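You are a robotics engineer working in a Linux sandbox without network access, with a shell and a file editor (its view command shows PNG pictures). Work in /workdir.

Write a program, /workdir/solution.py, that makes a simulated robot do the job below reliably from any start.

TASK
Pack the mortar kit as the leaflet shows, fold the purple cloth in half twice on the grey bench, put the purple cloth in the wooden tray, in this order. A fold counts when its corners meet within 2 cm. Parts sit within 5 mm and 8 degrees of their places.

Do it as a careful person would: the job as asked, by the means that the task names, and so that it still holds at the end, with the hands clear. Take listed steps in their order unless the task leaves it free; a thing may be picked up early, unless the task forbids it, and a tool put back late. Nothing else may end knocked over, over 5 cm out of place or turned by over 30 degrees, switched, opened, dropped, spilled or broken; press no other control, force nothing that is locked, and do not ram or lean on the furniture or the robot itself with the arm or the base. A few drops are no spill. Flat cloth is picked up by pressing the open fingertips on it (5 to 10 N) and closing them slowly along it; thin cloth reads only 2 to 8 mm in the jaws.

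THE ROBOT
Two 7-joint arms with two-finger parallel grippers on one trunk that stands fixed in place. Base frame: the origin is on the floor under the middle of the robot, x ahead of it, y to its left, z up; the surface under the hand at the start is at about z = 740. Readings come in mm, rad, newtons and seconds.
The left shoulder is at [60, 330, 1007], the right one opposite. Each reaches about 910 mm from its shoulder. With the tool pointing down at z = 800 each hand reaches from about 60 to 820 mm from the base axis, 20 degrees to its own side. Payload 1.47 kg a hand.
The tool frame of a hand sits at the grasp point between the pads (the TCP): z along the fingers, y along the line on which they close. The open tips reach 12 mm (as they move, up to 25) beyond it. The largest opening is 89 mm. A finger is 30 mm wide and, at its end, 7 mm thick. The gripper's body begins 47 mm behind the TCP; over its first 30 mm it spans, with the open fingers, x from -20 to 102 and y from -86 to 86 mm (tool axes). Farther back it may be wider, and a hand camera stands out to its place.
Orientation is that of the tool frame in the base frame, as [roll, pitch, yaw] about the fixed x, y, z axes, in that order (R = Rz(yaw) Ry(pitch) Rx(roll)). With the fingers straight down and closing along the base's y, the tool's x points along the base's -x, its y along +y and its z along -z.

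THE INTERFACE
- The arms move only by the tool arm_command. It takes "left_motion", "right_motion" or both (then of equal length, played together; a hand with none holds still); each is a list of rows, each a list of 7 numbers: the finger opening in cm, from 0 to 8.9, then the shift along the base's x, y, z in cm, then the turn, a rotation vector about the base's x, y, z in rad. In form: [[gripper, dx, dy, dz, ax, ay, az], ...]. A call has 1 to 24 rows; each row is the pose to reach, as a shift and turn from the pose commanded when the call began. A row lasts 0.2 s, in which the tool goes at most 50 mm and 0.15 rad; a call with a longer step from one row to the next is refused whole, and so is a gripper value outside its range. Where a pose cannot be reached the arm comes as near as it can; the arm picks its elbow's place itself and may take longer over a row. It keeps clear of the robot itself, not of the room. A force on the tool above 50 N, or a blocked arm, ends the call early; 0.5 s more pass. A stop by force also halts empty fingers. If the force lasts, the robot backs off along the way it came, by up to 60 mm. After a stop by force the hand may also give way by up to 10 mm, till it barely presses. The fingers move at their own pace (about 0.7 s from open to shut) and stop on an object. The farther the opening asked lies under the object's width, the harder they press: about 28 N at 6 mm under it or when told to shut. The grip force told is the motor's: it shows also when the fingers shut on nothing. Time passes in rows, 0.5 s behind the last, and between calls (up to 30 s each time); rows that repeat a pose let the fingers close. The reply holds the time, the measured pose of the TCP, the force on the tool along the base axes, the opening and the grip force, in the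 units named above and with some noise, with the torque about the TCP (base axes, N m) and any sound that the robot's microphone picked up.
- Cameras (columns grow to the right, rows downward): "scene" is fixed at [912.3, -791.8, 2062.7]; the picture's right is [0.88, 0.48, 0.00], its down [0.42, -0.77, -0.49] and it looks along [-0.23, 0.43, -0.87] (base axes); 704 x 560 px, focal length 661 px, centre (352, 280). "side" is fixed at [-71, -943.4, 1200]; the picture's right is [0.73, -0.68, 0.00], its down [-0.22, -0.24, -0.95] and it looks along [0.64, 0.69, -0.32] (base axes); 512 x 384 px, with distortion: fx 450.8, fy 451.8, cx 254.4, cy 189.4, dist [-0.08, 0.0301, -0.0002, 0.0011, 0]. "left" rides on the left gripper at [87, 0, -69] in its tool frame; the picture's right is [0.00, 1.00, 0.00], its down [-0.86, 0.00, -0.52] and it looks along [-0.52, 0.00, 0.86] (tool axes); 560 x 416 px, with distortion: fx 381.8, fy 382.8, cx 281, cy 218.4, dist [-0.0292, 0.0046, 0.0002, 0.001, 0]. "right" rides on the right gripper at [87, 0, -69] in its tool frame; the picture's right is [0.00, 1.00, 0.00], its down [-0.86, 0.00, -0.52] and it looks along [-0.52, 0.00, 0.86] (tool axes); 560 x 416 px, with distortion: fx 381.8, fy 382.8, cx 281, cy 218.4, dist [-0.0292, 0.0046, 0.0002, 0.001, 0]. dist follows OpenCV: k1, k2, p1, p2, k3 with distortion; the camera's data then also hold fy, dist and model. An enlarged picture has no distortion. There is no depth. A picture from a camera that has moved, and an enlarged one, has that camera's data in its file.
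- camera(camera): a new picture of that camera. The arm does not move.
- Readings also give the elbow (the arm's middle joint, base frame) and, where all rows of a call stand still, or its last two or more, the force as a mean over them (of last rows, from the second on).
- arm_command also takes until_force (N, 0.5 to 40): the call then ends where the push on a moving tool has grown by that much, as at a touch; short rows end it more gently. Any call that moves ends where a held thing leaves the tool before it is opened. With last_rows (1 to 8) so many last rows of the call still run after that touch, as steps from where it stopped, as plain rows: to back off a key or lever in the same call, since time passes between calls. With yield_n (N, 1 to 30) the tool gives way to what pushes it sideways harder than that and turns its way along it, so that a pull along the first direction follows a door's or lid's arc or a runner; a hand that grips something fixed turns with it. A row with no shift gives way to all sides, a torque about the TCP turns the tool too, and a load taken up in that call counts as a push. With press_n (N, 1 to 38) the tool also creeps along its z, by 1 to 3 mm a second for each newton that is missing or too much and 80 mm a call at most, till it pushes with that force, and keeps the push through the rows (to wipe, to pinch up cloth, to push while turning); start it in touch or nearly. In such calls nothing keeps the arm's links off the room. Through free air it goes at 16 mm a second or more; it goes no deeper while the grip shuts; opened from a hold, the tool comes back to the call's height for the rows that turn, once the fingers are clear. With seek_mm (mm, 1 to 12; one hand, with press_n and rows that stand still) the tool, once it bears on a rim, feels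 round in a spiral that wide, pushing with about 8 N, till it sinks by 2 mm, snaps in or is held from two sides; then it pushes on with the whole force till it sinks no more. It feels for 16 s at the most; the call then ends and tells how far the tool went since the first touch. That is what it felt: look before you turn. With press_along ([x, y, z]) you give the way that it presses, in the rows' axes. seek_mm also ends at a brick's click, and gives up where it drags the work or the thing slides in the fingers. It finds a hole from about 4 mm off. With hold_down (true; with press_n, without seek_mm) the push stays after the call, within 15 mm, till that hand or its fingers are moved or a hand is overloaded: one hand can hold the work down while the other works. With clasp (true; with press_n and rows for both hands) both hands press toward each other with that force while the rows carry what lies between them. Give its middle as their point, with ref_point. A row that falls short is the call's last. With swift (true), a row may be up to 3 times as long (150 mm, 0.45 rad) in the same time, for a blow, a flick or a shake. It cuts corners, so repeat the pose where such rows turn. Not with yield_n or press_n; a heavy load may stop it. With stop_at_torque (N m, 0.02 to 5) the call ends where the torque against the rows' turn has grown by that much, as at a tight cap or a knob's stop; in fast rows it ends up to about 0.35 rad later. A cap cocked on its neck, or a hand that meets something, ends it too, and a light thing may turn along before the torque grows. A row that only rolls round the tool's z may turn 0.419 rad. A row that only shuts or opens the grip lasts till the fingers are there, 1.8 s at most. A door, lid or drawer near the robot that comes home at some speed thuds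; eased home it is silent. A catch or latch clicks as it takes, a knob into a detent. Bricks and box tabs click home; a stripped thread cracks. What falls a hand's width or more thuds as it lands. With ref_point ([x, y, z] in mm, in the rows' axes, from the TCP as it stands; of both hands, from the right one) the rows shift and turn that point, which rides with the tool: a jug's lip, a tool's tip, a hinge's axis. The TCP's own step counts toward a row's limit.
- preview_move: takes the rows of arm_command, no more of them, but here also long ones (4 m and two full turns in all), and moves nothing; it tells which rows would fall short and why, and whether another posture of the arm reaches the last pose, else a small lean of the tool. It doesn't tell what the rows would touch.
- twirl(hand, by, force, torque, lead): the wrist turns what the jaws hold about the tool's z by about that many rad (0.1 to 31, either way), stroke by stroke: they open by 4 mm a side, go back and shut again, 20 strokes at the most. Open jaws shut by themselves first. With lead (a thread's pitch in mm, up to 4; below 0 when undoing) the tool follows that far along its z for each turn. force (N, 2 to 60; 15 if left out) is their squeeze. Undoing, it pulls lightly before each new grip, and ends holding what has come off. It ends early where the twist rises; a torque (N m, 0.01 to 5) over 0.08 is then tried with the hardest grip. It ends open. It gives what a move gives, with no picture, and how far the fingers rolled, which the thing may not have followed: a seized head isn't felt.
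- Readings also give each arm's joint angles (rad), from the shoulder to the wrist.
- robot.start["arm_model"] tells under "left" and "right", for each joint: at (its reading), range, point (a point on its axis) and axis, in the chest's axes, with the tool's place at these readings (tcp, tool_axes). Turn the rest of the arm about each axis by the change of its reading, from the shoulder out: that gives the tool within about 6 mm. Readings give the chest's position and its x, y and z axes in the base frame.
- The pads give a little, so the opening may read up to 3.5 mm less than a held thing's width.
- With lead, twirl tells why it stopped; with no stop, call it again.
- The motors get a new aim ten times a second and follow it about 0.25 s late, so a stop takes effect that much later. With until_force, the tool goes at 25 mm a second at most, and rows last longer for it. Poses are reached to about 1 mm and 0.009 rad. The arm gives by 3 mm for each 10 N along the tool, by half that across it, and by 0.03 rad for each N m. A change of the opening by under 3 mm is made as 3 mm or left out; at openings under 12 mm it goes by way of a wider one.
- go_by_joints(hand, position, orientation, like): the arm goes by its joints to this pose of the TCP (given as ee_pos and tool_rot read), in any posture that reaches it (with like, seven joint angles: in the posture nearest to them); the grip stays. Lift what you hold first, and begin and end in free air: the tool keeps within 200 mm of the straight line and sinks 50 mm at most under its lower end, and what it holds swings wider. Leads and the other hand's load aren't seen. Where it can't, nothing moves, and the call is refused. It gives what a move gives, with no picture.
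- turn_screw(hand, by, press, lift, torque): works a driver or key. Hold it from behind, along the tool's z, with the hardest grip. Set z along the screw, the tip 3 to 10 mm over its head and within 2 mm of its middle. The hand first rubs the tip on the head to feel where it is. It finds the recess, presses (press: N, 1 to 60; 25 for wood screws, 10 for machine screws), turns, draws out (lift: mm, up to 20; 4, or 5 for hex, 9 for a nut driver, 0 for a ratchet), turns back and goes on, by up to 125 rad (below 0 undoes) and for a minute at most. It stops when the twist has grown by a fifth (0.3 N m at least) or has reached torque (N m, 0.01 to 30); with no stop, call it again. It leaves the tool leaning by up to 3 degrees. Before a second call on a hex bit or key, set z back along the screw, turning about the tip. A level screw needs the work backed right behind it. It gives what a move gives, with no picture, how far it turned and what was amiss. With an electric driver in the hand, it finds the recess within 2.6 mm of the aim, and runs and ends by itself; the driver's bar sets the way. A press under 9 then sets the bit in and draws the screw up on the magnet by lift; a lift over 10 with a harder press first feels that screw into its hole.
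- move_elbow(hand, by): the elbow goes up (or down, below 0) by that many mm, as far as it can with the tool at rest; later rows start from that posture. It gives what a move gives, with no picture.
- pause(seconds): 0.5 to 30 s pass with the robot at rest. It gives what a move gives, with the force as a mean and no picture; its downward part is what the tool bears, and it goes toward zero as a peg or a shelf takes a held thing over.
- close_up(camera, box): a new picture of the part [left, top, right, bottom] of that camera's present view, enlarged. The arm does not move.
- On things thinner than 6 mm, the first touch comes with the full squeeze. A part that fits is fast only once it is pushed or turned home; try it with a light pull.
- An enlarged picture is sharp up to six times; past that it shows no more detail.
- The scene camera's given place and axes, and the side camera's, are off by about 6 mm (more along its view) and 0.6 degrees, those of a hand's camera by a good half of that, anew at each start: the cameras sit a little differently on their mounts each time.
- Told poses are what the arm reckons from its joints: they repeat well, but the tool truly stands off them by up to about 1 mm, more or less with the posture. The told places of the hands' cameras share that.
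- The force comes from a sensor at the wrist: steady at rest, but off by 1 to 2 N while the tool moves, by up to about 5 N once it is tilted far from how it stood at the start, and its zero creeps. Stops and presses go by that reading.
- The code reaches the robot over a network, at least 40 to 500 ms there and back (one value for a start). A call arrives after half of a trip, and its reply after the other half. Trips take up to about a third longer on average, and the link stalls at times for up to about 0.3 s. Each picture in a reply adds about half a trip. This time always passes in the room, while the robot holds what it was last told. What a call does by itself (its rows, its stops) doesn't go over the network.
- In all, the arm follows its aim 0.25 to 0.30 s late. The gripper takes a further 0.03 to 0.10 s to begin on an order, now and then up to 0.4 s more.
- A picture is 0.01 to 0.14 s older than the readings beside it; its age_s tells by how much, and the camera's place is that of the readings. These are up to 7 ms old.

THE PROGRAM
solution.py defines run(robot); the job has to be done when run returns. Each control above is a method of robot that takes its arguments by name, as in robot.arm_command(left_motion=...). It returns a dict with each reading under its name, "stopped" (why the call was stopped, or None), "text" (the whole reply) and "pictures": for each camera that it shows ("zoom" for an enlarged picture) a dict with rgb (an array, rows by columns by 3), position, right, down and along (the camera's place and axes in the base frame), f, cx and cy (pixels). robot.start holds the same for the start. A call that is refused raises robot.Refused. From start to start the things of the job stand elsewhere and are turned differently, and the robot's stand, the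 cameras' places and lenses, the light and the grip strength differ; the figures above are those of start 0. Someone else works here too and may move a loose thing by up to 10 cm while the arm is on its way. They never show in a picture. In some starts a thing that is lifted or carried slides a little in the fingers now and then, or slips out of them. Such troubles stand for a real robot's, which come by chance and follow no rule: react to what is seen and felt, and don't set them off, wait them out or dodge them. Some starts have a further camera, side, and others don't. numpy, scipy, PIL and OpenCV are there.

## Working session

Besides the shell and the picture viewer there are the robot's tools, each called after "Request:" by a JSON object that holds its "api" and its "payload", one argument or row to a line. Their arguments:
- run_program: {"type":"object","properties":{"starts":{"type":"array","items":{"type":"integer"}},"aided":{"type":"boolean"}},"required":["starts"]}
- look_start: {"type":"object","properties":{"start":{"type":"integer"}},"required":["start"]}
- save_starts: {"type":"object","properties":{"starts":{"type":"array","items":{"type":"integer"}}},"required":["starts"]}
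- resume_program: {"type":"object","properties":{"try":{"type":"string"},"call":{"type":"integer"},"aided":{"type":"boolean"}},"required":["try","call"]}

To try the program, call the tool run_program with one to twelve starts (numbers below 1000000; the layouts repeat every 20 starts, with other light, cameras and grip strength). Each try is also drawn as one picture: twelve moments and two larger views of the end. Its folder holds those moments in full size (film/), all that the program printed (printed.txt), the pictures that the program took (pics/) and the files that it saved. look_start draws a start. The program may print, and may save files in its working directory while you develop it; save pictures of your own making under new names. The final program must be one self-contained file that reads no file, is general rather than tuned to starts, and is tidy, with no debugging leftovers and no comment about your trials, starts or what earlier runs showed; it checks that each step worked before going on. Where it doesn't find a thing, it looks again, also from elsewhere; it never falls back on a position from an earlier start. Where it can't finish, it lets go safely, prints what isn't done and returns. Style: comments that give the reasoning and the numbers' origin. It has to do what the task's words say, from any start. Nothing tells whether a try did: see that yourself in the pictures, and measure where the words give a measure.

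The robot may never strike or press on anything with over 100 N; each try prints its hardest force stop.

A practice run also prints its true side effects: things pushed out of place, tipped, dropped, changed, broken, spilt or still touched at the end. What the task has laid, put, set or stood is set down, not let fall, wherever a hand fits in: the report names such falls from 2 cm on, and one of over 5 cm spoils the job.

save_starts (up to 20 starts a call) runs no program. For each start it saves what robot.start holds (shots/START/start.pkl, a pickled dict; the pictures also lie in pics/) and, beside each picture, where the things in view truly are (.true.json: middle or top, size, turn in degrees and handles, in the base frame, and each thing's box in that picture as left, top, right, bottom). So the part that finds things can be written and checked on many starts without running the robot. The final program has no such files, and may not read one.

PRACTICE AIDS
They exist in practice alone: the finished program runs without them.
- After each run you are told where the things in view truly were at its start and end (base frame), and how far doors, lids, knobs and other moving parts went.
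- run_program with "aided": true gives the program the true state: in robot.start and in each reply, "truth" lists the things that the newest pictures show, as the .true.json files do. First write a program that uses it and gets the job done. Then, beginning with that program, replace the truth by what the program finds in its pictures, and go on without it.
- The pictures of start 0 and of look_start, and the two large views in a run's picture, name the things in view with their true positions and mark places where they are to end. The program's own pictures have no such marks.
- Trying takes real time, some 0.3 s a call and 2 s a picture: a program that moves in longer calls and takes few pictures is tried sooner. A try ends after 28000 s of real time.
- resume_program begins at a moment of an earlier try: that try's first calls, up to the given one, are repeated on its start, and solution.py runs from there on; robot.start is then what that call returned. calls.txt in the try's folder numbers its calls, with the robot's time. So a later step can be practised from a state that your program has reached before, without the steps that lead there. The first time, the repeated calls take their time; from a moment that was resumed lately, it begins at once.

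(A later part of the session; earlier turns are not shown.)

```bash
cd /workdir && cat src/a_head.py src/b_arms.py src/c_view.py
```

```text
"""Pack the mortar kit, fold the purple cloth twice and lay it in the wooden tray.

Lengths are in mm and angles in degrees, in the base frame, unless a name says otherwise.
Everything is found with the two hand cameras, which first calibrate themselves on the
bench.  The left hand packs the kit; both hands fold and carry the cloth.
"""
from collections import namedtuple

import cv2
import numpy as np
from scipy import ndimage, optimize
from scipy.spatial.transform import Rotation as Rot

BENCH = 740.0                       # height of the bench top, from the robot's description
UP = np.array([0.0, 0.0, 1.0])
SHOULDER = {"left": np.array([60.0, 330.0, 1007.0]), "right": np.array([60.0, -330.0, 1007.0])}


class GiveUp(Exception):
    """A step cannot be finished; the text says why."""


def unit(v):
    return np.asarray(v, float) / max(np.linalg.norm(v), 1e-9)


def heading(angle):
    """The level unit vector at this azimuth."""
    return np.array([np.cos(np.radians(angle)), np.sin(np.radians(angle)), 0.0])


def azimuth(v):
    return float(np.degrees(np.arctan2(v[1], v[0])))


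def wrap(angle, about=0.0, period=360.0):
    """The equivalent of an angle that is nearest to `about`."""
    return about + (angle - about + period / 2) % period - period / 2


def spin(angle):
    return Rot.from_euler("z", angle, degrees=True)


def at_height(p, z):
    return np.array([p[0], p[1], z], float)


# ---------------------------------------------------------------------------- arms
# A hand's pose is seven numbers: the place of the shut fingertips (x, y, z), the azimuth of
# the gripper's camera side, the lean (by how many degrees the fingers point toward +x and
# toward +y) and the opening.

TIP = np.array([0.0, 0.0, 25.0])    # the shut fingertips lie this far beyond the TCP
REACH = 690.0                       # level reach from the shoulder, 30 short of a straight elbow
WRIST_RANGE = 155.0                 # the last joint turns +-175 degrees; keep a margin


def tip_short(opening):
    """The fingers swing on links, so open tips end this much short of shut ones (touched off)."""
    return 25.0 - np.interp(opening, [0, 11, 20, 30, 45, 60, 75, 89],
                            [24.3, 25, 25.2, 25, 23.6, 21.4, 17, 12.2])


def tool_rotation(yaw, lean_x=0.0, lean_y=0.0):
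    down = Rot.from_euler("x", 180, degrees=True)
    return Rot.from_rotvec([lean_y, -lean_x, 0], degrees=True) * spin(yaw) * down


def pose(p, yaw, opening, lean=(0.0, 0.0)):
    return np.r_[p, yaw, lean[:2], opening].astype(float)


def bearing(hand, p):
    return azimuth(np.asarray(p)[:2] - SHOULDER[hand][:2])


def in_reach(hand, p):
    """The point itself, or the nearest one that the hand reaches pointing down."""
    d = np.asarray(p, float) - SHOULDER[hand]
    # The wrist is 272 above the fingertips and 76 short of them; upper arm and forearm add up to 649.
    most = min(REACH, 76 + np.sqrt(630 ** 2 - (d[2] + 272) ** 2))
    return at_height(SHOULDER[hand][:2] + unit(d[:2]) * np.clip(np.linalg.norm(d[:2]), 190, most), p[2])


def between(a, b, step=45.0, rows=1):
    """Rows from pose a (left out) to pose b, within a row's limits of 50 mm and 0.15 rad."""
    turn = np.linalg.norm(b[3:6] - a[3:6])
    way = np.linalg.norm(b[:3] - a[:3]) + np.radians(np.linalg.norm(b[4:6] - a[4:6])) * TIP[2]
    return list(np.linspace(a, b, max(rows, int(way / step) + 1, int(turn / 7.5) + 1) + 1)[1:])


class Arms:
    """Moves the hands by absolute poses and keeps the latest readings."""

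    def __init__(self, robot):
        self.robot = robot
        self.state = robot.start
        self.camera = {hand: Camera() for hand in SHOULDER}
        self.opening = {hand: 89.0 for hand in SHOULDER}        # as last ordered
        self.aim = {hand: None for hand in SHOULDER}            # ordered pose, where it is known

    def rotation(self, hand):
        return Rot.from_euler("xyz", self.state[hand + "_tool_rot"])

    def tip(self, hand):
        return np.array(self.state[hand + "_ee_pos"]) + self.rotation(hand).apply(TIP)

    def width(self, hand):
        return float(self.state[hand + "_gripper_width"])

    def grips(self, hand):
        """Whether something keeps the jaws from their order.  Cloth reads 2 or more, and nothing reads 0."""
        return self.width(hand) > self.opening[hand] + 1.0

    def measured(self, hand):
        fingers = self.rotation(hand).apply(UP)
        lean = unit(fingers[:2]) * np.degrees(np.arccos(np.clip(-fingers[2], -1, 1)))
        upright = Rot.from_rotvec([lean[1], -lean[0], 0], degrees=True).inv() * self.rotation(hand)
        # The last joint tells which of the yaw's equivalents the wrist is really at.
        roll = np.degrees(self.state[hand + "_joint angles"][6]) * (1 if hand == "left" else -1)
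        yaw = wrap(azimuth(upright.apply([1, 0, 0])), roll + bearing(hand, self.tip(hand)))
        return pose(self.tip(hand), yaw, self.opening[hand], lean)

    def now(self, hand):
        """The pose that the next rows start from."""
        return self.measured(hand) if self.aim[hand] is None else self.aim[hand].copy()

    def play(self, paths, **options):
        """Run rows of poses (hand -> rows).  Returns why the arm stopped early, or None."""
        count = max(len(rows) for rows in paths.values())
        for first in range(0, count, 24):
            motion, last = {}, {}
            for hand, rows in paths.items():
                start = self.now(hand)
                turn0 = tool_rotation(*start[3:6])
                motion[hand + "_motion"] = []
                for i in range(first, min(first + 24, count)):
                    last[hand] = np.array(rows[min(i, len(rows) - 1)], float)
                    turn = tool_rotation(*last[hand][3:6])
                    shift = last[hand][:3] - turn.apply(TIP) - start[:3] + turn0.apply(TIP)
                    motion[hand + "_motion"].append([float(np.clip(last[hand][6] / 10, 0, 8.9)),
                                                     *(shift / 10), *(turn * turn0.inv()).as_rotvec()])
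            self.state = self.robot.arm_command(**motion, **options)
            why = self.state["stopped"]
            for hand, row in last.items():
                self.opening[hand] = row[6]
                miss = np.linalg.norm(self.tip(hand) - row[:3])
                # After a stop or a press the robot has chosen its own aim: go by the readings.
                self.aim[hand] = None if why or options or miss > 1.8 else row
                if miss > 12 and not why and not options:
                    why = "fell short"
            if why:
                return why
        return None

    def target(self, hand, to=None, by=(0, 0, 0), yaw=None, lean=None, opening=None):
        """The present pose with some of its parts replaced."""
        a = self.now(hand)
        return pose((a[:3] if to is None else to) + np.asarray(by, float), a[3] if yaw is None else yaw,
                    a[6] if opening is None else opening, a[4:6] if lean is None else lean)

    def go(self, goals, step=45.0, rows=1, **options):
        """Move the hands (hand -> pose) in straight lines, together."""
        rows = max(len(between(self.now(h), goal, step, rows)) for h, goal in goals.items())
        return self.play({h: between(self.now(h), goal, step, rows) for h, goal in goals.items()}, **options)

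    def move(self, hand, step=45.0, rows=1, **parts):
        return self.go({hand: self.target(hand, **parts)}, step, rows)

    def through(self, stations, step=45.0):
        """Move the hands through several stations (each hand -> pose) in as few calls as possible."""
        last, paths = {hand: self.now(hand) for hand in stations[0]}, {hand: [] for hand in stations[0]}
        for goals in stations:
            rows = max(len(between(last[hand], goal, step)) for hand, goal in goals.items())
            for hand, goal in goals.items():
                paths[hand] += between(last[hand], goal, step, rows)
            last = goals
        return self.play(paths)

    def touch(self, hand, depth=20.0, force=3.0):
        """Lower the hand slowly till it meets something.  Returns whether it did."""
        return bool(self.go({hand: self.target(hand, by=-UP * depth)}, step=2.0, until_force=force))

    def settle(self, hand, p, yaw):
        """Go to an upright pose with the elbow above the line from shoulder to wrist.

        The arm picks its own elbow during rows and can wander to a joint's limit.  This plane
        posture is far from all of them.  The link lengths are those of the arm model.
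        """
        side = 1 if hand == "left" else -1
        d = np.asarray(p) + TIP - SHOULDER[hand]
        out, up = np.hypot(d[0], d[1]) - 76.0, d[2] + 247.0
        span, upper, fore = np.hypot(out, up), 297.7, 351.2
        j2 = np.pi / 2 - np.arctan2(up, out) - 0.177 - np.arccos(
            np.clip((upper ** 2 + span ** 2 - fore ** 2) / (2 * upper * span), -1, 1))
        j4 = 3.541 - np.arccos(np.clip((upper ** 2 + fore ** 2 - span ** 2) / (2 * upper * fore), -1, 1))
        swing = np.radians(bearing(hand, p))
        like = [-side * swing, j2, 0.0, j4, 0.0, np.pi - j2 - j4, side * (np.radians(yaw) - swing)]
        try:
            self.state = self.robot.go_by_joints(
                hand=hand, position=[float(v) for v in p + TIP], like=[float(v) for v in like],
                orientation=[float(v) for v in tool_rotation(yaw).as_euler("xyz")])
            self.aim[hand] = None
        except self.robot.Refused:
            self.move(hand, to=p, yaw=yaw, lean=(0, 0))

    def look(self, hand):
        picture = self.robot.camera(camera=hand)["pictures"][hand]
        return View(picture, self.camera[hand], self.tip(hand), self.rotation(hand), self.width(hand))


# ---------------------------------------------------------------------------- pictures

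def blur(image, sigma):
    return cv2.GaussianBlur(image.astype(np.float32), (0, 0), sigma)


def tint(rgb):
    """Redness and blueness, log(R/G) and log(B/G), which shade hardly changes."""
    log = np.log(rgb + 8)
    return log[..., 0] - log[..., 1], log[..., 2] - log[..., 1]


def edge_tensor(rgb, sigma):
    """Products (rows-rows, rows-columns, columns-columns) of the colour gradient.

    Logarithms make it independent of the light.  Hue counts double, as shadows change it little.
    """
    log = np.log(blur(rgb, sigma) + 15)
    mean = log.mean(axis=2, keepdims=True)
    down, right = np.gradient((mean + 2 * (log - mean)) * sigma / np.sqrt(3), axis=(0, 1))
    return np.dstack([(down * down).sum(2), (down * right).sum(2), (right * right).sum(2)]).astype(np.float32)


def saturate(strength):
    """An edge's worth from 0 to 1; a step of a fifth in brightness gets half marks."""
    return strength / (strength + 0.08)


class Grid:
    """Level cells between two corners; rows run along x, columns along y."""

    def __init__(self, low, high, step):
        self.low, self.step = np.array(low[:2], float), step
        self.shape = tuple(int(n) + 1 for n in (np.array(high[:2]) - self.low) / step)

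    def place(self, cells, z):
        xy = self.low + self.step * np.asarray(cells, float)
        return np.concatenate([xy, np.full(xy.shape[:-1] + (1,), z)], -1)

    def points(self, z):
        return self.place(np.moveaxis(np.indices(self.shape), 0, -1), z)

    def cell(self, points):
        return (np.asarray(points, float)[..., :2] - self.low) / self.step


class Camera:
    """What has been learnt about a hand's camera."""

    def __init__(self):
        self.mount = np.zeros(6)    # shift (mm) and turn (rad) from the told place, in its own axes
        self.white = np.ones(3)     # the colour in which it shows the grey bench


class View:
    """A hand camera's picture with its geometry."""

    def __init__(self, picture, camera, tip, rotation, width):
        self.raw = np.asarray(picture["rgb"]).astype(np.float32)
        self.told_place = np.array(picture["position"], float)
        self.told_axes = np.column_stack([picture["right"], picture["down"], picture["along"]])
        self.focal = np.array([picture["f"], picture.get("fy", picture["f"])], float)
        self.centre = np.array([picture["cx"], picture["cy"]], float)
        self.lens = np.array(picture.get("dist", np.zeros(5)), float)
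        self.tip, self.rotation, self.width = tip, rotation, width
        self.correct(camera)

    def remount(self, mount):
        self.place = self.told_place + self.told_axes @ mount[:3]
        self.axes = self.told_axes @ Rot.from_rotvec(mount[3:]).as_matrix()

    def correct(self, camera):
        self.remount(camera.mount)
        self.rgb = (self.raw / camera.white).astype(np.float32)
        self.tensors = {}
        # The pixels that the fingers do not hide; a finger is 30 wide and thickens from 7.
        outline = np.array([(15, -1, 0), (15, 8, 0), (-15, -1, 0), (-15, 8, 0), (15, 16, -22),
                            (-15, -1, -60), (15, -1, -60), (15, 22, -60)], float)
        fingers = [self.tip + self.rotation.apply(
            (outline + [0, self.width / 2, -tip_short(self.width)]) * [1, side, 1]) for side in (-1, 1)]
        self.free = np.ones(self.raw.shape[:2], np.uint8)
        self.hide(fingers)

    def hide(self, solids):
        """Disregard what these convex solids cover."""
        for solid in solids:
            hull = cv2.convexHull(self.project(solid).astype(np.int32))
            cv2.fillConvexPoly(self.free, hull, 0)
            cv2.polylines(self.free, [hull], True, 0, 5)
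        self.tensors = {}

    def project(self, points):
        c = (np.asarray(points, float) - self.place) @ self.axes
        # Clipping keeps points far outside the view from folding back in through the lens terms.
        x, y = np.moveaxis(np.clip(c[..., :2] / np.maximum(c[..., 2:], 1.0), -1.6, 1.6), -1, 0)
        k1, k2, p1, p2, k3 = self.lens
        r2 = x * x + y * y
        radial = 1 + r2 * (k1 + r2 * (k2 + r2 * k3))
        bent = np.stack([x * radial + 2 * p1 * x * y + p2 * (r2 + 2 * x * x),
                         y * radial + p1 * (r2 + 2 * y * y) + 2 * p2 * x * y], -1)
        return bent * self.focal + self.centre

    def lift(self, pixels, z):
        """The points at height z that these pixels show."""
        matrix = np.array([[self.focal[0], 0, self.centre[0]], [0, self.focal[1], self.centre[1]], [0, 0, 1]])
        flat = cv2.undistortPoints(np.asarray(pixels, float).reshape(-1, 1, 2), matrix, self.lens)[:, 0]
        rays = np.c_[flat, np.ones(len(flat))] @ self.axes.T
        return self.place + rays * ((z - self.place[2]) / rays[:, 2])[:, None]

    def edges(self, sigma):
        if sigma not in self.tensors:
            self.tensors[sigma] = edge_tensor(self.rgb, sigma)
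            self.tensors[sigma][self.free == 0] = np.nan
        return self.tensors[sigma]

    def chart(self, grid, z):
        """The picture redrawn on a level grid at height z, and the cells that it shows well."""
        points, height = grid.points(z), self.place[2] - z
        pixels = self.project(points).astype(np.float32)
        seen = cv2.remap(self.free, pixels, None, cv2.INTER_NEAREST, borderValue=0) > 0
        seen &= np.linalg.norm(points - self.place, axis=2) < 1.7 * height
        smooth = blur(self.rgb, 0.3 * grid.step * self.focal[0] / height)
        return cv2.remap(smooth, pixels, None, cv2.INTER_LINEAR, borderMode=cv2.BORDER_REPLICATE), seen
```

```bash
cd /workdir && cat src/d_calib.py src/e_shapes.py
```

```text
# ---------------------------------------------------------------------------- calibration
# A hand camera sits some 3.5 mm and 0.35 degrees off its told place, more than the parts'
# clearance.  The bench's grain must look the same from every pose, which gives the error.

def bench_colour(views):
    """The commonest greyish colour in views of the bench, scaled to leave green as it is."""
    charts = [view.chart(Grid((300, -600), (750, 560), 5.0), BENCH) for view in views]
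    tints = np.column_stack(tint(np.concatenate([rgb[seen] for rgb, seen in charts])))
    counts, *edges = np.histogram2d(*tints.T, bins=40, range=[[-0.4, 0.4]] * 2)
    peak = np.unravel_index(blur(counts, 1).argmax(), counts.shape)
    near = np.linalg.norm(tints - [edges[0][peak[0]], edges[1][peak[1]]], axis=1) < 0.08
    red, blue = np.median(tints[near], axis=0)
    return np.exp([red, 0, blue])


def grain_matches(views, search):
    """Pixels that show the same spot of the bench: (view, pixel, view, pixel, weight) tuples."""
    grid, half = Grid((200, -700), (900, 700), 1.25), 14
    charts = []
    for view in views:
        rgb, seen = view.chart(grid, BENCH)
        # Only the bench is both grey and flat; parts, cloth and board stand above it.
        smooth = blur(rgb, 2) + 5
        grey = (smooth.max(2) < 1.25 * smooth.min(2)) & (smooth.min(2) > 25)
        light = np.log(rgb.mean(2) + 10)
        window = np.ones((2 * half + 1,) * 2, np.uint8)
        charts.append((blur(light, 1) - blur(light, 6),
                       cv2.erode((seen & grey).astype(np.uint8), window, borderValue=0) > 0))
    matches, wide = [], half + search
    for i, (first, good_first) in enumerate(charts):
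        for j, (second, good_second) in enumerate(charts[:i]):
            both = np.zeros(grid.shape, bool)
            both[wide:-wide:half, wide:-wide:half] = (good_first & good_second)[wide:-wide:half, wide:-wide:half]
            found = []
            for r, c in np.argwhere(both):
                fit = cv2.matchTemplate(second[r - wide:r + wide + 1, c - wide:c + wide + 1],
                                        first[r - half:r + half + 1, c - half:c + half + 1], cv2.TM_CCOEFF_NORMED)
                u, v = np.unravel_index(fit.argmax(), fit.shape)
                if fit[u, v] < 0.75 or not (0 < u < 2 * search and 0 < v < 2 * search):
                    continue
                # A parabola through the peak gives its place and how sharp it is each way.
                s = fit[u - 1:u + 2, v - 1:v + 2].astype(float)
                cross = (s[0, 2] + s[2, 0] - s[0, 0] - s[2, 2]) / 4
                curve = np.array([[2 * s[1, 1] - s[0, 1] - s[2, 1], cross], [cross, 2 * s[1, 1] - s[1, 0] - s[1, 2]]])
                if np.linalg.eigvalsh(curve)[0] > 0.004:
                    peak = np.linalg.solve(curve, [(s[2, 1] - s[0, 1]) / 2, (s[1, 2] - s[1, 0]) / 2])
                    found.append(((r, c), (r + u - search, c + v - search) + peak,
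                                  np.linalg.cholesky(curve / np.trace(curve))))
            if len(found) >= 5:
                here, there, weight = map(np.array, zip(*found))
                matches.append((views[i], views[i].project(grid.place(here, BENCH)),
                                views[j], views[j].project(grid.place(there, BENCH)), weight))
    return matches


def calibrate(camera, views):
    """Learn a camera's colour cast and mounting error from views at different turns of the wrist."""
    spread = np.array([3.5] * 3 + [0.006] * 3)

    def misfit(mount):
        for view in views:
            view.remount(mount * spread)
        gaps = [np.einsum("ni,nij->nj", (a.lift(p, BENCH) - b.lift(q, BENCH))[:, :2], weight)
                for a, p, b, q, weight in matches]
        return np.r_[np.concatenate(gaps).ravel(), 0.15 * mount]

    camera.white = camera.white * bench_colour(views)
    for search, scale in ((10, 1.5), (3, 0.3)):
        for view in views:
            view.correct(camera)
        matches = grain_matches(views, search)
        if sum(len(match[1]) for match in matches) >= 40:
            camera.mount = spread * optimize.least_squares(
                misfit, camera.mount / spread, loss="cauchy", f_scale=scale).x
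    for view in views:
        view.correct(camera)


# ---------------------------------------------------------------------------- shapes
# Things are located by laying their known outlines over a picture's edges.  The sizes were
# measured in calibrated pictures.  A shape's origin is the middle of its underside.

def ring(radius, z, at=(0.0, 0.0)):
    turns = np.linspace(0, 2 * np.pi, 49)
    return np.c_[at[0] + radius * np.cos(turns), at[1] + radius * np.sin(turns), np.full(49, z)]


def drum(radius, low, high):
    return np.r_[ring(radius, low), ring(radius, high)]


def contour(profile, z, at=(0.0, 0.0)):
    """The closed outline of something symmetric about its length, from (x, half width) pairs."""
    side = np.array(profile, float)
    loop = np.r_[side, side[::-1] * [1, -1], side[:1]] + at
    return np.c_[loop, np.full(len(loop), z)]


def block(profile, low, high):
    return np.r_[contour(profile, low), contour(profile, high)]


def octagonal(profile):
    """A stretch of the pestle, from (x, half width across the flats) pairs."""
    turns = np.radians(22.5 + 45 * np.arange(8))
    return np.array([(x, 1.082 * r * np.cos(t), 11 + 1.082 * r * np.sin(t)) for x, r in profile for t in turns])


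def dotted(line, spacing):
    """Evenly spaced points on a line, and its direction at each."""
    way = np.r_[0, np.cumsum(np.linalg.norm(np.diff(line, axis=0), axis=1) + 1e-6)]
    stops = np.arange(spacing / 2, way[-1], spacing)
    leg = np.searchsorted(way, stops) - 1
    along = (line[leg + 1] - line[leg]) / (way[leg + 1] - way[leg])[:, None]
    return line[leg] + along * (stops - way[leg])[:, None], along


class Shape:
    """A rigid thing's looks.

    plan: level outlines, the outermost first, by which it is spotted from afar.
    solids: convex pieces, which show their common silhouette.
    lines: edges that show from anywhere above.
    colour(redness, blueness): whether a pixel may belong to it.
    period: the turn after which it looks the same; 0 for a round thing.
    end_colours: the colours that the two ends of a long thing must have, the lower x first.
    stubs: further solids, which stand out only when it has tipped over.
    """

    def __init__(self, plan, solids, lines, colour, period, end_colours=(), stubs=()):
        self.plan, self.solids, self.lines, self.colour, self.period = plan, solids, lines, colour, period
        self.whole = [*solids, *stubs]
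        self.outer = np.concatenate(self.whole + lines)     # points whose hull holds all of it
        self.height = self.outer[:, 2].max()
        self.radius = np.linalg.norm(plan[0][:, :2], axis=1).max()
        cells = Grid(plan[0].min(0), plan[0].max(0), 4.0).points(plan[0][0, 2]).reshape(-1, 3)
        border = plan[0][:, :2].astype(np.float32)
        self.inside = cells[[cv2.pointPolygonTest(border, (x, y), True) > 2 for x, y, _ in cells]]
        self.patches = [(self.inside, colour)] + [(self.inside[side * self.inside[:, 0] > 34], end_colour)
                                                  for side, end_colour in zip((-1, 1), end_colours) if end_colour]

    def outline(self, view, place, turn, spacing=2.0):
        """Points on the visible edges, and the edges' directions, in the shape's own axes."""
        top, hulls = turn.apply(UP), []
        strokes = [dotted(line, spacing) for line in self.lines if top @ unit(view.place - place) > 0.25]
        for solid in self.solids if top[2] > 0.9 else self.whole:
            pixels = view.project(place + turn.apply(solid)).astype(np.float32)
            order = cv2.convexHull(pixels, returnPoints=False)[:, 0]
            hulls.append((pixels[order], solid[np.r_[order, order[0]]]))
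        for own, (_, border) in enumerate(hulls):
            points, along = dotted(border, spacing)
            keep = np.ones(len(points), bool)
            for other, _ in hulls[:own] + hulls[own + 1:len(self.solids)]:
                keep &= np.array([cv2.pointPolygonTest(other, (u, v), True)
                                  for u, v in view.project(place + turn.apply(points))]) < -0.5
            strokes.append((points[keep], along[keep]))
        return tuple(np.concatenate(column) for column in zip(*strokes))

    def colour_share(self, views, place, turn):
        """How much of the worst patch has the right colour, as far as the views show it."""
        shares = []
        for points, colour in self.patches:
            marks = []
            for view in views:
                pixels = view.project(place + turn.apply(points)).astype(np.float32)[None]
                shown = cv2.remap(view.free, pixels, None, cv2.INTER_NEAREST, borderValue=0) > 0
                marks += list(colour(*tint(cv2.remap(view.rgb, pixels, None, cv2.INTER_LINEAR)[shown])))
            if len(marks) >= 5:
                shares.append(np.mean(marks))
        return float(min(shares, default=0.0))


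def spot(shape, views, grid, base, count=3):
    """The likeliest places and turns of a shape that stands at height base, by template matching."""
    maps, cover = np.zeros(grid.shape + (3,), np.float32), np.zeros(grid.shape + (1,), np.float32)
    for view in views:
        rgb, seen = view.chart(grid, base + shape.plan[0][0, 2])
        seen = ndimage.binary_erosion(seen, iterations=2)[..., None]
        xx, xy, yy = np.moveaxis(edge_tensor(rgb, 1), -1, 0)
        size = np.hypot(xx - yy, 2 * xy) + 1e-9
        worth = saturate(np.sqrt(size)) / size
        # An edge's normal is held as the cosine and sine of twice its angle, so its sign is of no account.
        maps += seen * np.dstack([(xx - yy) * worth, 2 * xy * worth, shape.colour(*tint(rgb))])
        cover += seen
    maps = cv2.split(maps / np.maximum(cover, 1))
    half = int(shape.radius / grid.step) + 2
    points, along = (np.concatenate(column) for column in zip(*[dotted(line, 1.0) for line in shape.plan]))

    def correlate(image, where, weights):
        kernel = np.zeros((2 * half + 1,) * 2, np.float32)
        np.add.at(kernel, tuple(np.round(where[:, :2].T / grid.step).astype(int) + half), weights / len(where))
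        return cv2.filter2D(image, -1, kernel, borderType=cv2.BORDER_CONSTANT)

    best, best_yaw = np.zeros(grid.shape), np.zeros(grid.shape)
    # From one turn to the next the shape's far end moves by three cells.
    for yaw in np.arange(0, max(shape.period, 1), np.degrees(3 * grid.step / shape.radius)):
        where, angle = spin(yaw).apply(points), 2 * (np.arctan2(along[:, 1], along[:, 0]) + np.radians(yaw))
        edges = correlate(maps[0], where, -np.cos(angle)) + correlate(maps[1], where, -np.sin(angle))
        score = edges * correlate(maps[2], spin(yaw).apply(shape.inside), 1.0)
        best_yaw[score > best] = yaw
        best = np.maximum(best, score)
    peaks = np.argwhere((best == ndimage.maximum_filter(best, 9)) & (best > 0.05))
    peaks = sorted(map(tuple, peaks), key=lambda cell: -best[cell])[:count]
    return [(grid.place(cell, base), best_yaw[cell]) for cell in peaks]


def edge_support(view, points, directions, sigma):
    """How clearly (0 to 1) an edge runs through each point; NaN where the view cannot tell."""
    pixels = view.project(points)
    along = view.project(points + 0.5 * directions) - pixels
    along /= np.linalg.norm(along, axis=-1, keepdims=True) + 1e-9
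    tensor = cv2.remap(view.edges(sigma), pixels.reshape(-1, points.shape[-2], 2).astype(np.float32), None,
                       cv2.INTER_LINEAR, borderValue=(np.nan,) * 3).reshape(pixels.shape[:-1] + (3,))
    yy, xy, xx = np.moveaxis(tensor, -1, 0)
    u, v = along[..., 0], along[..., 1]
    across = np.sqrt(np.maximum(xx * v * v - 2 * xy * u * v + yy * u * u, 0))
    lengthwise = np.sqrt(np.maximum(xx * u * u + 2 * xy * u * v + yy * v * v, 0))
    return saturate(np.maximum(across - lengthwise, 0))


def fit(shape, views, posed, ranges, least=0.25):
    """Search the pose that puts a shape's outline on the edges in the views.

    posed(q) gives the shape's place and turn for the unknowns q, which are searched from
    -range to +range; a unit of each should move the outline by about 1 mm.
    Returns the unknowns and the outline's mean support, 0 if less than the `least` share of it shows.
    """
    ranges = np.array(ranges, float)

    def outlines(q, spacing):
        found = [(view, *shape.outline(view, *posed(q), spacing)) for view in views]
        return [entry for entry in found if len(entry[1])]

    def support(trials, edges, width):
        poses = [posed(q) for q in trials]
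        places = np.array([place for place, _ in poses])[:, None]
        turns = np.array([turn.as_matrix().T for _, turn in poses])
        marks = [np.full((len(trials), 1), np.nan)]
        for view, points, directions in edges:
            scale = view.focal[0] / np.linalg.norm(places[0] - view.place)
            sigma = max(1, int(round(width * scale)))
            marks.append(edge_support(view, places + points @ turns, directions @ turns, sigma))
        return np.concatenate(marks, axis=1)

    def score(trials, edges, width):
        # What cannot be seen counts as middling; of equal poses the one nearest the guess wins.
        return np.nan_to_num(support(trials, edges, width), nan=0.25).mean(1) - 1e-4 * np.abs(trials).sum(1)

    # A grid of at most about 1500 poses on blurred edges, then a climb on sharper and sharper ones.
    step = max(1.5, (np.prod(2 * ranges + 1) / 1500) ** (1 / len(ranges)))
    axes = [np.linspace(-r, r, 2 * int(np.ceil(r / step)) + 1) for r in ranges]
    trials = np.stack(np.meshgrid(*axes), -1).reshape(-1, len(ranges))
    q = trials[score(trials, outlines(0 * ranges, 4.0), step / 2).argmax()]
    moves = np.stack(np.meshgrid(*[[0, -1, 1]] * len(ranges)), -1).reshape(-1, len(ranges)) * (ranges > 0)
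    while step > 0.15:
        step /= 2
        edges = outlines(q, 2.0)
        for _ in range(4):
            best = score(q + moves * step, edges, step / 2).argmax()
            q = q + moves[best] * step
            if best == 0:
                break
    marks = support([q], edges, 0)[0]
    seen = np.isfinite(marks)
    return q, float(marks[seen].mean()) if seen.sum() > min(80, least * len(marks) / len(views)) else 0.0
```

```bash
cd /workdir && cat src/f_things.py src/g_scene.py
```

```text
# ---------------------------------------------------------------------------- the things
# Long parts lie along their own x, with the handle toward +x.  The board's x runs toward the
# pockets' handle ends and its y from the scoop's pocket toward the pestle's.  Colours are
# redness and blueness against the grey bench, with wide margins round the measured ones.

def brass(red, blue):       # measured (0.23, -0.9); paler in a highlight, duller in deep shade
    return (blue < -0.3) & (red > -0.05) & (red < -0.55 * blue)


def orange(red, blue):      # the cover (0.27, -0.45)
    return (red > 0.17) & (red < 0.42) & (blue < -0.2) & (blue > -0.65)


def pale_wood(red, blue):   # the scoop (0.15, -0.3) and the tray (0.18, -0.31)
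    return (red > 0.05) & (red < 0.27) & (blue < -0.14) & (blue > -0.58)


def steel(red, blue):       # the sieve (0, -0.09)
    return (np.abs(red) < 0.09) & (blue < 0.15) & (blue > -0.3)


def blue_paint(red, blue):  # the end of the brush's handle (-0.39, 0.44)
    return (red < -0.06) & (blue > 0.12)


def brush_colour(red, blue):    # with pale wood, a yellowish ferrule and bristles
    return ((red > -0.08) & (red < 0.2) & (blue < -0.06) & (blue > -0.65)) | blue_paint(red, blue)


def board_colour(red, blue):    # brown (0.3, -0.31) with green floors (-0.21, -0.15)
    return ((red > 0.2) & (blue < -0.12) & (blue > -0.52)) | ((red < -0.12) & (blue < 0))


def purple(red, blue):      # the cloth's ground (0.58, 0.37)
    return (red > 0.35) & (blue > 0.05)


BOARD_TOP = 28.0
PESTLE_HEAD = np.array([(20, 7.3), (36.5, 11), (48, 11), (52.3, 8.7), (55, 2)])
BRUSH_TOP = [(-11, 21), (-3.5, 21), (9.5, 9), (53.5, 9)]
BRUSH_PAINT_EDGE = np.array([(31.5, -9, 13.5), (31.5, 9, 13.5)])
SCOOP_HOLLOW = contour([(-48, 12), (-13, 12), (-6, 8), (-4.5, 0)], 17)[:-1]
BOARD_LINES = [
    contour([(-106.3, 88), (106.3, 88)], BOARD_TOP),
    ring(30.7, BOARD_TOP, (-66.6, 49.6)),
    contour([(-57.1, 13.2), (57.1, 13.2)], BOARD_TOP, (37.5, 52.6)),
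    contour([(-57.3, 22.3), (9.2, 22.3), (9.2, 10.7), (57.3, 10.7)], BOARD_TOP, (8.0, -9.3)),
    contour([(-51.7, 16.7), (1.7, 16.7), (1.7, 8.7), (51.7, 8.7)], BOARD_TOP, (17.5, -62.3))]
TRAY_RIM = [(-130, 104), (-127, 110), (-121, 112.5), (121, 112.5), (127, 110), (130, 104)]
SHAPES = {
    "board": Shape(BOARD_LINES, [], BOARD_LINES, board_colour, 360),
    "tray": Shape([contour(TRAY_RIM, 28)], [block(TRAY_RIM, 0, 28)], [], pale_wood, 180),
    "mortar": Shape([ring(28, 45), ring(23, 45)], [drum(28, 1, 45)], [ring(28, 45), ring(23.3, 45)], brass, 0),
    "sieve": Shape([ring(28, 28), ring(18.5, 28)], [drum(28, 13, 28)],
                   [ring(28, 28), ring(19.3, 28), ring(18, 26.5)], steel, 0, stubs=[drum(20.5, 0, 13)]),
    "cover": Shape([ring(28, 12)], [drum(28, 7, 12.5)], [ring(7, 29)], orange, 0,
                   stubs=[drum(17, 0, 7), drum(9, 12, 29)]),
    "pestle": Shape([contour(np.r_[PESTLE_HEAD[::-1] * [-1, 1], PESTLE_HEAD], 11)],
                    [octagonal(PESTLE_HEAD), octagonal(PESTLE_HEAD * [-1, 1]), octagonal([(-21, 7.3), (21, 7.3)])],
                    [], brass, 180),
    "brush": Shape([contour([(-53.5, 14.5), (-11, 15), *BRUSH_TOP], 11)],
                   [block([(9, 9), (53.5, 9)], 1, 13), block(BRUSH_TOP[:3], 0, 14),
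                    block([(-53.5, 14.5), (-10, 15)], 2, 12)], [contour(BRUSH_TOP, 14), BRUSH_PAINT_EDGE],
                   brush_colour, 360, (None, blue_paint)),
    "scoop": Shape([contour([(-49, 15), (0, 15), (0, 7), (50, 7)], 12)],
                   [block([(-49, 15), (0, 15)], 2, 16), block([(-1, 7), (50, 7)], 2, 13)],
                   [SCOOP_HOLLOW], pale_wood, 360, (pale_wood, pale_wood)),
}


class Thing:
    """Where a thing stands, and how well that fits the pictures.  A turn is given only if it lies tipped."""

    def __init__(self, name, place, yaw, score=1.0, turn=None):
        self.name, self.shape, self.place, self.yaw, self.score = name, SHAPES[name], place, yaw, score
        self.tipped = turn is not None
        self.turn = turn if self.tipped else spin(yaw)
        self.middle = self.world(UP * self.shape.height / 2)

    def world(self, points):
        return self.place + self.turn.apply(points)

    def own(self, points):
        return self.turn.inv().apply(points - self.place)

    def gap(self, point):
        """How far a point is outside its footprint; below 0 inside."""
        return -cv2.pointPolygonTest(self.shape.plan[0][:, :2].astype(np.float32), tuple(self.own(point)[:2]), True)

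    def covers(self, point, margin=0.0):
        return self.gap(point) < margin

    def top_points(self):
        """Points all over its footprint, at the height of its top."""
        points = np.r_[self.shape.inside, dotted(self.shape.plan[0], 4.0)[0]]
        points[:, 2] = self.shape.height
        return self.world(points)

    def refitted(self, views, reach, rise=0.0):
        """The best pose in the views within reach of this one; rise frees the height as well."""
        degrees = np.degrees(1 / self.shape.radius)

        def posed(q):
            return self.place + q[:3], spin(self.yaw + q[3] * degrees)

        q, score = fit(self.shape, views, posed, [reach, reach, rise, reach if self.shape.period else 0])
        share = self.shape.colour_share(views, *posed(q))
        return Thing(self.name, self.place + q[:3], self.yaw + q[3] * degrees, score * min(1.0, share / 0.6))


def candidates(name, views, low, high, base=BENCH):
    """Fitted poses of a thing between two corners, the best first."""
    shape = SHAPES[name]
    grid = Grid(np.array(low[:2]) - shape.radius, np.array(high[:2]) + shape.radius, 2.0 if shape.radius < 80 else 3.0)
    found = [Thing(name, place, yaw).refitted(views, 4.0) for place, yaw in spot(shape, views, grid, base)]
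    return sorted(found, key=lambda thing: -thing.score)


def attitudes(shape):
    """Ways for a part to lie, so close together that its outline changes by under 10 from one to the next."""
    if shape.period:
        # A long part may lie on its side, unless it is alike all round, or with an end up on the board.
        angles = [(roll, pitch, yaw) for roll in ((0, 70, -70) if shape.period == 360 else (0,))
                  for pitch in (0, 18, -18) for yaw in range(0, shape.period, 10)]
    else:
        angles = [(0, tilt, yaw) for tilt in range(0, 181, 20)
                  for yaw in np.arange(0, 360, 18 / max(np.sin(np.radians(tilt)), 0.05))]
    return Rot.from_euler("xyz", angles, degrees=True)


def fitted_any_way_up(name, views, middle, turn):
    """The best pose of a part near this one, with all the freedom that its looks can tell."""
    shape = SHAPES[name]

    def posed(q):
        turned = turn * Rot.from_rotvec(q[3:] / [shape.plan[0][:, 1].max(), shape.radius, shape.radius])
        return middle + q[:3] - turned.apply(UP * shape.height / 2), turned

    q, score = fit(shape, views, posed, [3, 3, 3, 3 * (shape.period != 180), 3, 3 * (shape.period != 0)])
    place, turn = posed(q)
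    score *= min(1.0, shape.colour_share(views, place, turn) / 0.6)
    along, across, top = turn.as_matrix().T
    # Turned over, a part has fewer lines to match and gets its marks more easily.
    score -= 0.08 * (top[2] < -0.3)
    # Up to 10 degrees the jaws and the seat set it right; a long part's roll is known only to 15.
    level = top[2] > 0 and np.hypot(along[2], across[2] * (0.4 if shape.period else 1)) < np.sin(np.radians(10))
    return Thing(name, place, azimuth(along), score, None if level else turn)


def fallen_candidates(name, views, around, reach, board):
    """Fitted poses of a part that may lie any way up, on the bench or on the board and what that holds."""
    shape, found = SHAPES[name], []
    half, grid = UP * shape.height / 2, Grid(around[:2] - reach, around[:2] + reach, 4.0)
    middles = np.concatenate([grid.points(BENCH + height).reshape(-1, 3) for height in range(7, 85, 5)])
    scales = [view.focal[0] / np.linalg.norm(around - view.place) for view in views]
    for view, scale in zip(views, scales):
        # Trying every attitude is slow, so places that show another colour are left out.
        share = blur(shape.colour(*tint(view.rgb)) | (view.free == 0), 0.4 * shape.plan[0][:, 1].max() * scale)
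        middles = middles[ndimage.map_coordinates(share, view.project(middles).T[::-1], order=0, cval=1) > 0.65]
    on_board = np.all(np.abs(board.own(middles)[:, :2]) < board.shape.plan[0][:, :2].max(0) + 15, axis=1)
    for turn in attitudes(shape):
        clear = middles[:, 2] + turn.apply(shape.outer - half)[:, 2].min() - BENCH
        resting = middles[(clear > -2.5) & (clear < np.where(on_board, 55, 2.5))]
        if len(resting):
            marks = []
            for view, scale in zip(views, scales):
                points, along = shape.outline(view, around - turn.apply(half), turn, 7.0)
                marks.append(edge_support(view, resting[:, None] + turn.apply(points - half), turn.apply(along),
                                          max(round(1.6 * scale), 1)))
            scores = np.nan_to_num(np.concatenate(marks, axis=1), nan=0.15).mean(1)
            found.append((scores.max(), resting[scores.argmax()], turn))
    return [fitted_any_way_up(name, views, middle, turn * Rot.from_euler("x", flip, degrees=True))
            for _, middle, turn in sorted(found, key=lambda entry: -entry[0])[:6] for flip in (0, 180)]


CLOTH_GRID = Grid((200, -720), (950, 520), 1.0)
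HEM = 13.0      # the purple strip between each short edge of the cloth and its dark band


class Outline:
    """A level rectangle with the axes ahead and left, and the sides depth and length along them."""

    def __init__(self, centre, yaw, depth, length):
        self.centre, self.yaw, self.depth, self.length = centre, yaw, depth, length
        self.ahead, self.left = heading(yaw), heading(yaw + 90)


class Cloth(Outline):
    """The cloth as seen from above, however it is folded.

    corners: near right, far right, far left and near left.
    square: the share of its hull that the corners' quadrangle takes up, 0.95 with its wavy hems.
    whole: whether the views showed all four corners and a little round them.
    """

    def __init__(self, mask, ground, seen, z, yaw):
        self.mask, self.ground, self.seen = mask, ground, seen
        self.points = CLOTH_GRID.place(np.argwhere(mask), z)
        hull = cv2.convexHull(self.points[:, :2].astype(np.float32))
        yaw = wrap(cv2.minAreaRect(hull)[2], yaw, 90)
        diagonals = np.array([heading(yaw + turn) for turn in (-135, -45, 45, 135)])
        self.corners = c = self.points[(self.points @ diagonals.T).argmax(0)]
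        across, along = (c[1] + c[2] - c[0] - c[3]) / 2, (c[2] + c[3] - c[0] - c[1]) / 2
        super().__init__(c.mean(0), azimuth(along) - 90, np.cross(across, unit(along))[2], np.linalg.norm(along))
        self.square = self.depth * self.length / cv2.contourArea(hull)
        around = CLOTH_GRID.cell(c[:, None] + 8 * diagonals).reshape(-1, 2).T
        self.whole = bool(ndimage.map_coordinates(seen, around, order=0).all())

    def edge(self, through, out):
        """Where the outline crosses the line through a point in the direction out, a finger wide."""
        offsets = self.points - through
        lane = np.abs(offsets @ np.cross(UP, out)) < 15
        return through + out * np.percentile(offsets[lane] @ out, 99.8)

    def has_moved(self, view):
        """Whether a later view differs in a patch over 20 wide, more than raised edges seem to shift."""
        rgb, seen = view.chart(CLOTH_GRID, self.centre[2])
        differs = (purple(*tint(rgb)) != self.ground) & seen & self.seen
        return ndimage.distance_transform_edt(differs).max() > 10

    def band_span(self):
        """How far the patterned dark band spreads along the length, slivers at the edges apart."""
        band = np.argwhere(ndimage.distance_transform_edt(self.mask & ~self.ground) > 5)
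        return np.ptp(CLOTH_GRID.place(band, 0) @ self.left) if len(band) else 0.0

    def hem_ends(self, view, back):
        """How far the top layer and the longest layer reach past the far left corner, `back` behind it.

        Going out from the middle, the top layer shows its purple ground, its dark band and its hem.
        """
        way, lane = np.arange(-110, 15, 0.5), back + np.arange(-3, 4)
        points = self.corners[2] + UP * 3 + way[:, None, None] * self.left - lane[:, None] * self.ahead
        rgb = cv2.remap(view.rgb, view.project(points).astype(np.float32), None, cv2.INTER_LINEAR).mean(axis=1)
        changes = way[np.flatnonzero(np.diff(ndimage.median_filter(purple(*tint(rgb)), 5)))]
        return (changes[1] + HEM, changes[-1]) if len(changes) >= 3 else (0.0, 0.0)


def find_cloth(views, z=BENCH + 2, yaw=0.0):
    """The cloth in the views, or None.  All its colours are bluer than bench and wood by 0.3 or more."""
    votes, cover = np.zeros(CLOTH_GRID.shape + (2,)), np.zeros(CLOTH_GRID.shape + (1,))
    for view in views:
        rgb, seen = view.chart(CLOTH_GRID, z)
        votes += np.dstack(tint(rgb)) * seen[..., None]
        cover += seen[..., None]
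    red, blue = np.moveaxis(votes / np.maximum(cover, 1), -1, 0)
    ground = purple(red, blue)
    labels, count = ndimage.label(ndimage.binary_opening((blue > 0.16) | ground))
    # The brush's handle is blue too, but only the cloth has purple.  Deep shade can hide the dark
    # band, so a piece as small as a stretch of the hem counts.
    sizes = np.bincount(labels[ground], minlength=count + 1)
    mask = ndimage.binary_fill_holes((sizes > 400)[labels] & (labels > 0))
    return Cloth(mask, ground, cover[..., 0] > 0, z, yaw) if mask.any() else None


# ---------------------------------------------------------------------------- the scene

TRAVEL = BENCH + 115    # fingertips at this height pass over the full stack, which is 93 high
GOOD_FIT = 0.38         # the right thing in the right place scores 0.45 to 0.7

# Places of the left hand (x, y, yaw) from which it sees its side of the bench; the right hand
# mirrors them.  Opposite yaws serve the calibration.  The second round looks from elsewhere.
SURVEYS = [[(500, 330, -90), (480, 60, -90), (560, 150, 0), (480, 0, 90), (480, 380, 90)],
           [(560, 450, 20), (400, 330, -120), (640, 250, -30), (400, 120, 120), (560, -80, 0), (430, -120, 60)]]
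SURVEY_HEIGHT = BENCH + 290     # above the leaflet, which is 266 high


def mirrored(hand, x, y, z):
    return np.array([x, y if hand == "left" else -y, z], float)


def hand_boxes(opening):
    """Boxes round the fingers and the gripper: back, front, half width, underside, from the tips."""
    return [(-15, 15, opening / 2 + 8, 0), (-15, 15, opening / 2 + 20, 14), (-56, 102, 86, 68)]


def box_gaps(tip, yaw, boxes, points):
    """For each box and point: their level distance, and the point's height over the underside."""
    x, y, z = spin(-yaw).apply(points - tip).T
    back, front, half, underside = np.array(boxes, float).T[:, :, None]
    return np.maximum(np.maximum(back - x, x - front), np.abs(y) - half), z - underside


class Scene:
    """The things on the bench as last seen."""

    def __init__(self, arms):
        self.arms = arms
        self.things = {}
        self.cloth = None
        self.front = None       # the bench reaches at least this near to the robot

    def park(self, hand):
        """Put a hand out of the other's way, in a good posture."""
        self.rise(hand, SURVEY_HEIGHT - 90)
        self.arms.settle(hand, mirrored(hand, 400, 480, SURVEY_HEIGHT - 40), 0.0)

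    def rise(self, hand, height=TRAVEL):
        tip = self.arms.tip(hand)
        if tip[2] < height - 2:
            self.arms.move(hand, to=at_height(tip, height), step=30.0)

    def let_go(self):
        """Set down whatever the hands hold, open them and lift them clear."""
        arms = self.arms
        holding = [hand for hand in SHOULDER if arms.grips(hand)]
        if holding:
            arms.go({hand: arms.target(hand, to=at_height(arms.tip(hand), BENCH + 4)) for hand in holding},
                    step=4.0, until_force=4.0)
            arms.go({hand: arms.target(hand, opening=min(arms.width(hand) + 14, 89)) for hand in holding}, rows=4)
        for hand in SHOULDER:
            self.rise(hand, BENCH + 200)

    def travel(self, hand, goal):
        """Go to a pose by way of the travelling height."""
        start = self.arms.now(hand)
        over = [np.r_[p[:2], max(p[2], TRAVEL), p[3:]] for p in (start, goal)]
        why = self.arms.through([{hand: p} for p in over + [goal]])
        if why:
            self.rise(hand)
        return why is None

    def survey(self, hand, attempt=0):
        self.rise(hand, SURVEY_HEIGHT)
        views = []
        for x, y, yaw in SURVEYS[attempt % 2]:
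            self.arms.move(hand, to=mirrored(hand, x, y, SURVEY_HEIGHT),
                           yaw=yaw if hand == "left" else -yaw, lean=(0, 0), opening=89)
            views.append(self.arms.look(hand))
        return views

    def find(self, name, views, around=None, reach=140.0):
        """Look for a thing in the views, everywhere or round a place.  Returns whether it was found."""
        low, high = ((180, -660), (790, 660)) if around is None else (around[:2] - reach, around[:2] + reach)
        found = [thing for thing in candidates(name, views, low, high)
                 if not self.taken(thing, views, self.things)]
        board = self.things.get("board")
        if board and name in PARTS and (around is None or board.covers(around, reach)):
            # A part may also lie on the board, in its place or, after a slip, anywhere.
            for base in {BOARD_TOP, PARTS[name].seat[2]}:
                for thing in candidates(name, views, board.place - 115, board.place + 115, BENCH + base)[:2]:
                    if board.covers(thing.place) and thing.score > 0.2:
                        found.append(thing.refitted(views, 4.0, rise=6.0) if len(views) > 1 else thing)
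        return self.take_best(found, GOOD_FIT)

    def find_fallen(self, name, views, around, least):
        """Look round a place for a part that may lie any way up.  Returns whether it fits by the least score."""
        found = fallen_candidates(name, views, around, 150.0, self.things["board"])
        return self.take_best([part for part in found if not self.taken(part, views, PARTS)], least)

    def take_best(self, found, least):
        best = max(found, key=lambda thing: thing.score, default=None)
        if best is None or best.score < least:
            return False
        self.things[best.name] = best
        return True

    def taken(self, thing, views, names):
        """Whether one of these others stands in a thing's place.  A part has to be seen there still."""
        return any(other.covers(thing.place, 4.0) and (name not in PARTS or other.refitted(views, 3.0).score > GOOD_FIT)
                   for name, other in self.things.items() if name != thing.name and name in names)

    def search(self, name, hand):
        """Find a thing that is not where it was expected, from both rounds of places if need be."""
        for attempt in range(3):
            if self.find(name, self.survey(hand, attempt)):
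                return
        raise GiveUp(f"the {name} cannot be found")

    def first_look(self):
        """Calibrate both cameras and find the tray, the board and the parts."""
        views = {}
        for hand in ("left", "right"):
            self.arms.settle(hand, mirrored(hand, 500, 330, SURVEY_HEIGHT), -90.0 if hand == "left" else 90.0)
        for hand in ("right", "left"):
            views[hand] = self.survey(hand)
            calibrate(self.arms.camera[hand], views[hand])
            if hand == "right":
                if not self.find("tray", views[hand]):
                    self.search("tray", hand)
                self.park(hand)
        self.cloth = find_cloth(views["left"] + views["right"])
        # Each find rules its place out for the next, so the least mistakable things come first.
        for name in ("board", "mortar", "cover", "sieve", "pestle", "brush", "scoop"):
            if not self.find(name, views["left"]):
                self.search(name, "left")
        self.front = self.obstacles()[:, 0].min()

    def obstacles(self, *but):
        return np.concatenate([thing.top_points() for name, thing in self.things.items() if name not in but])
```

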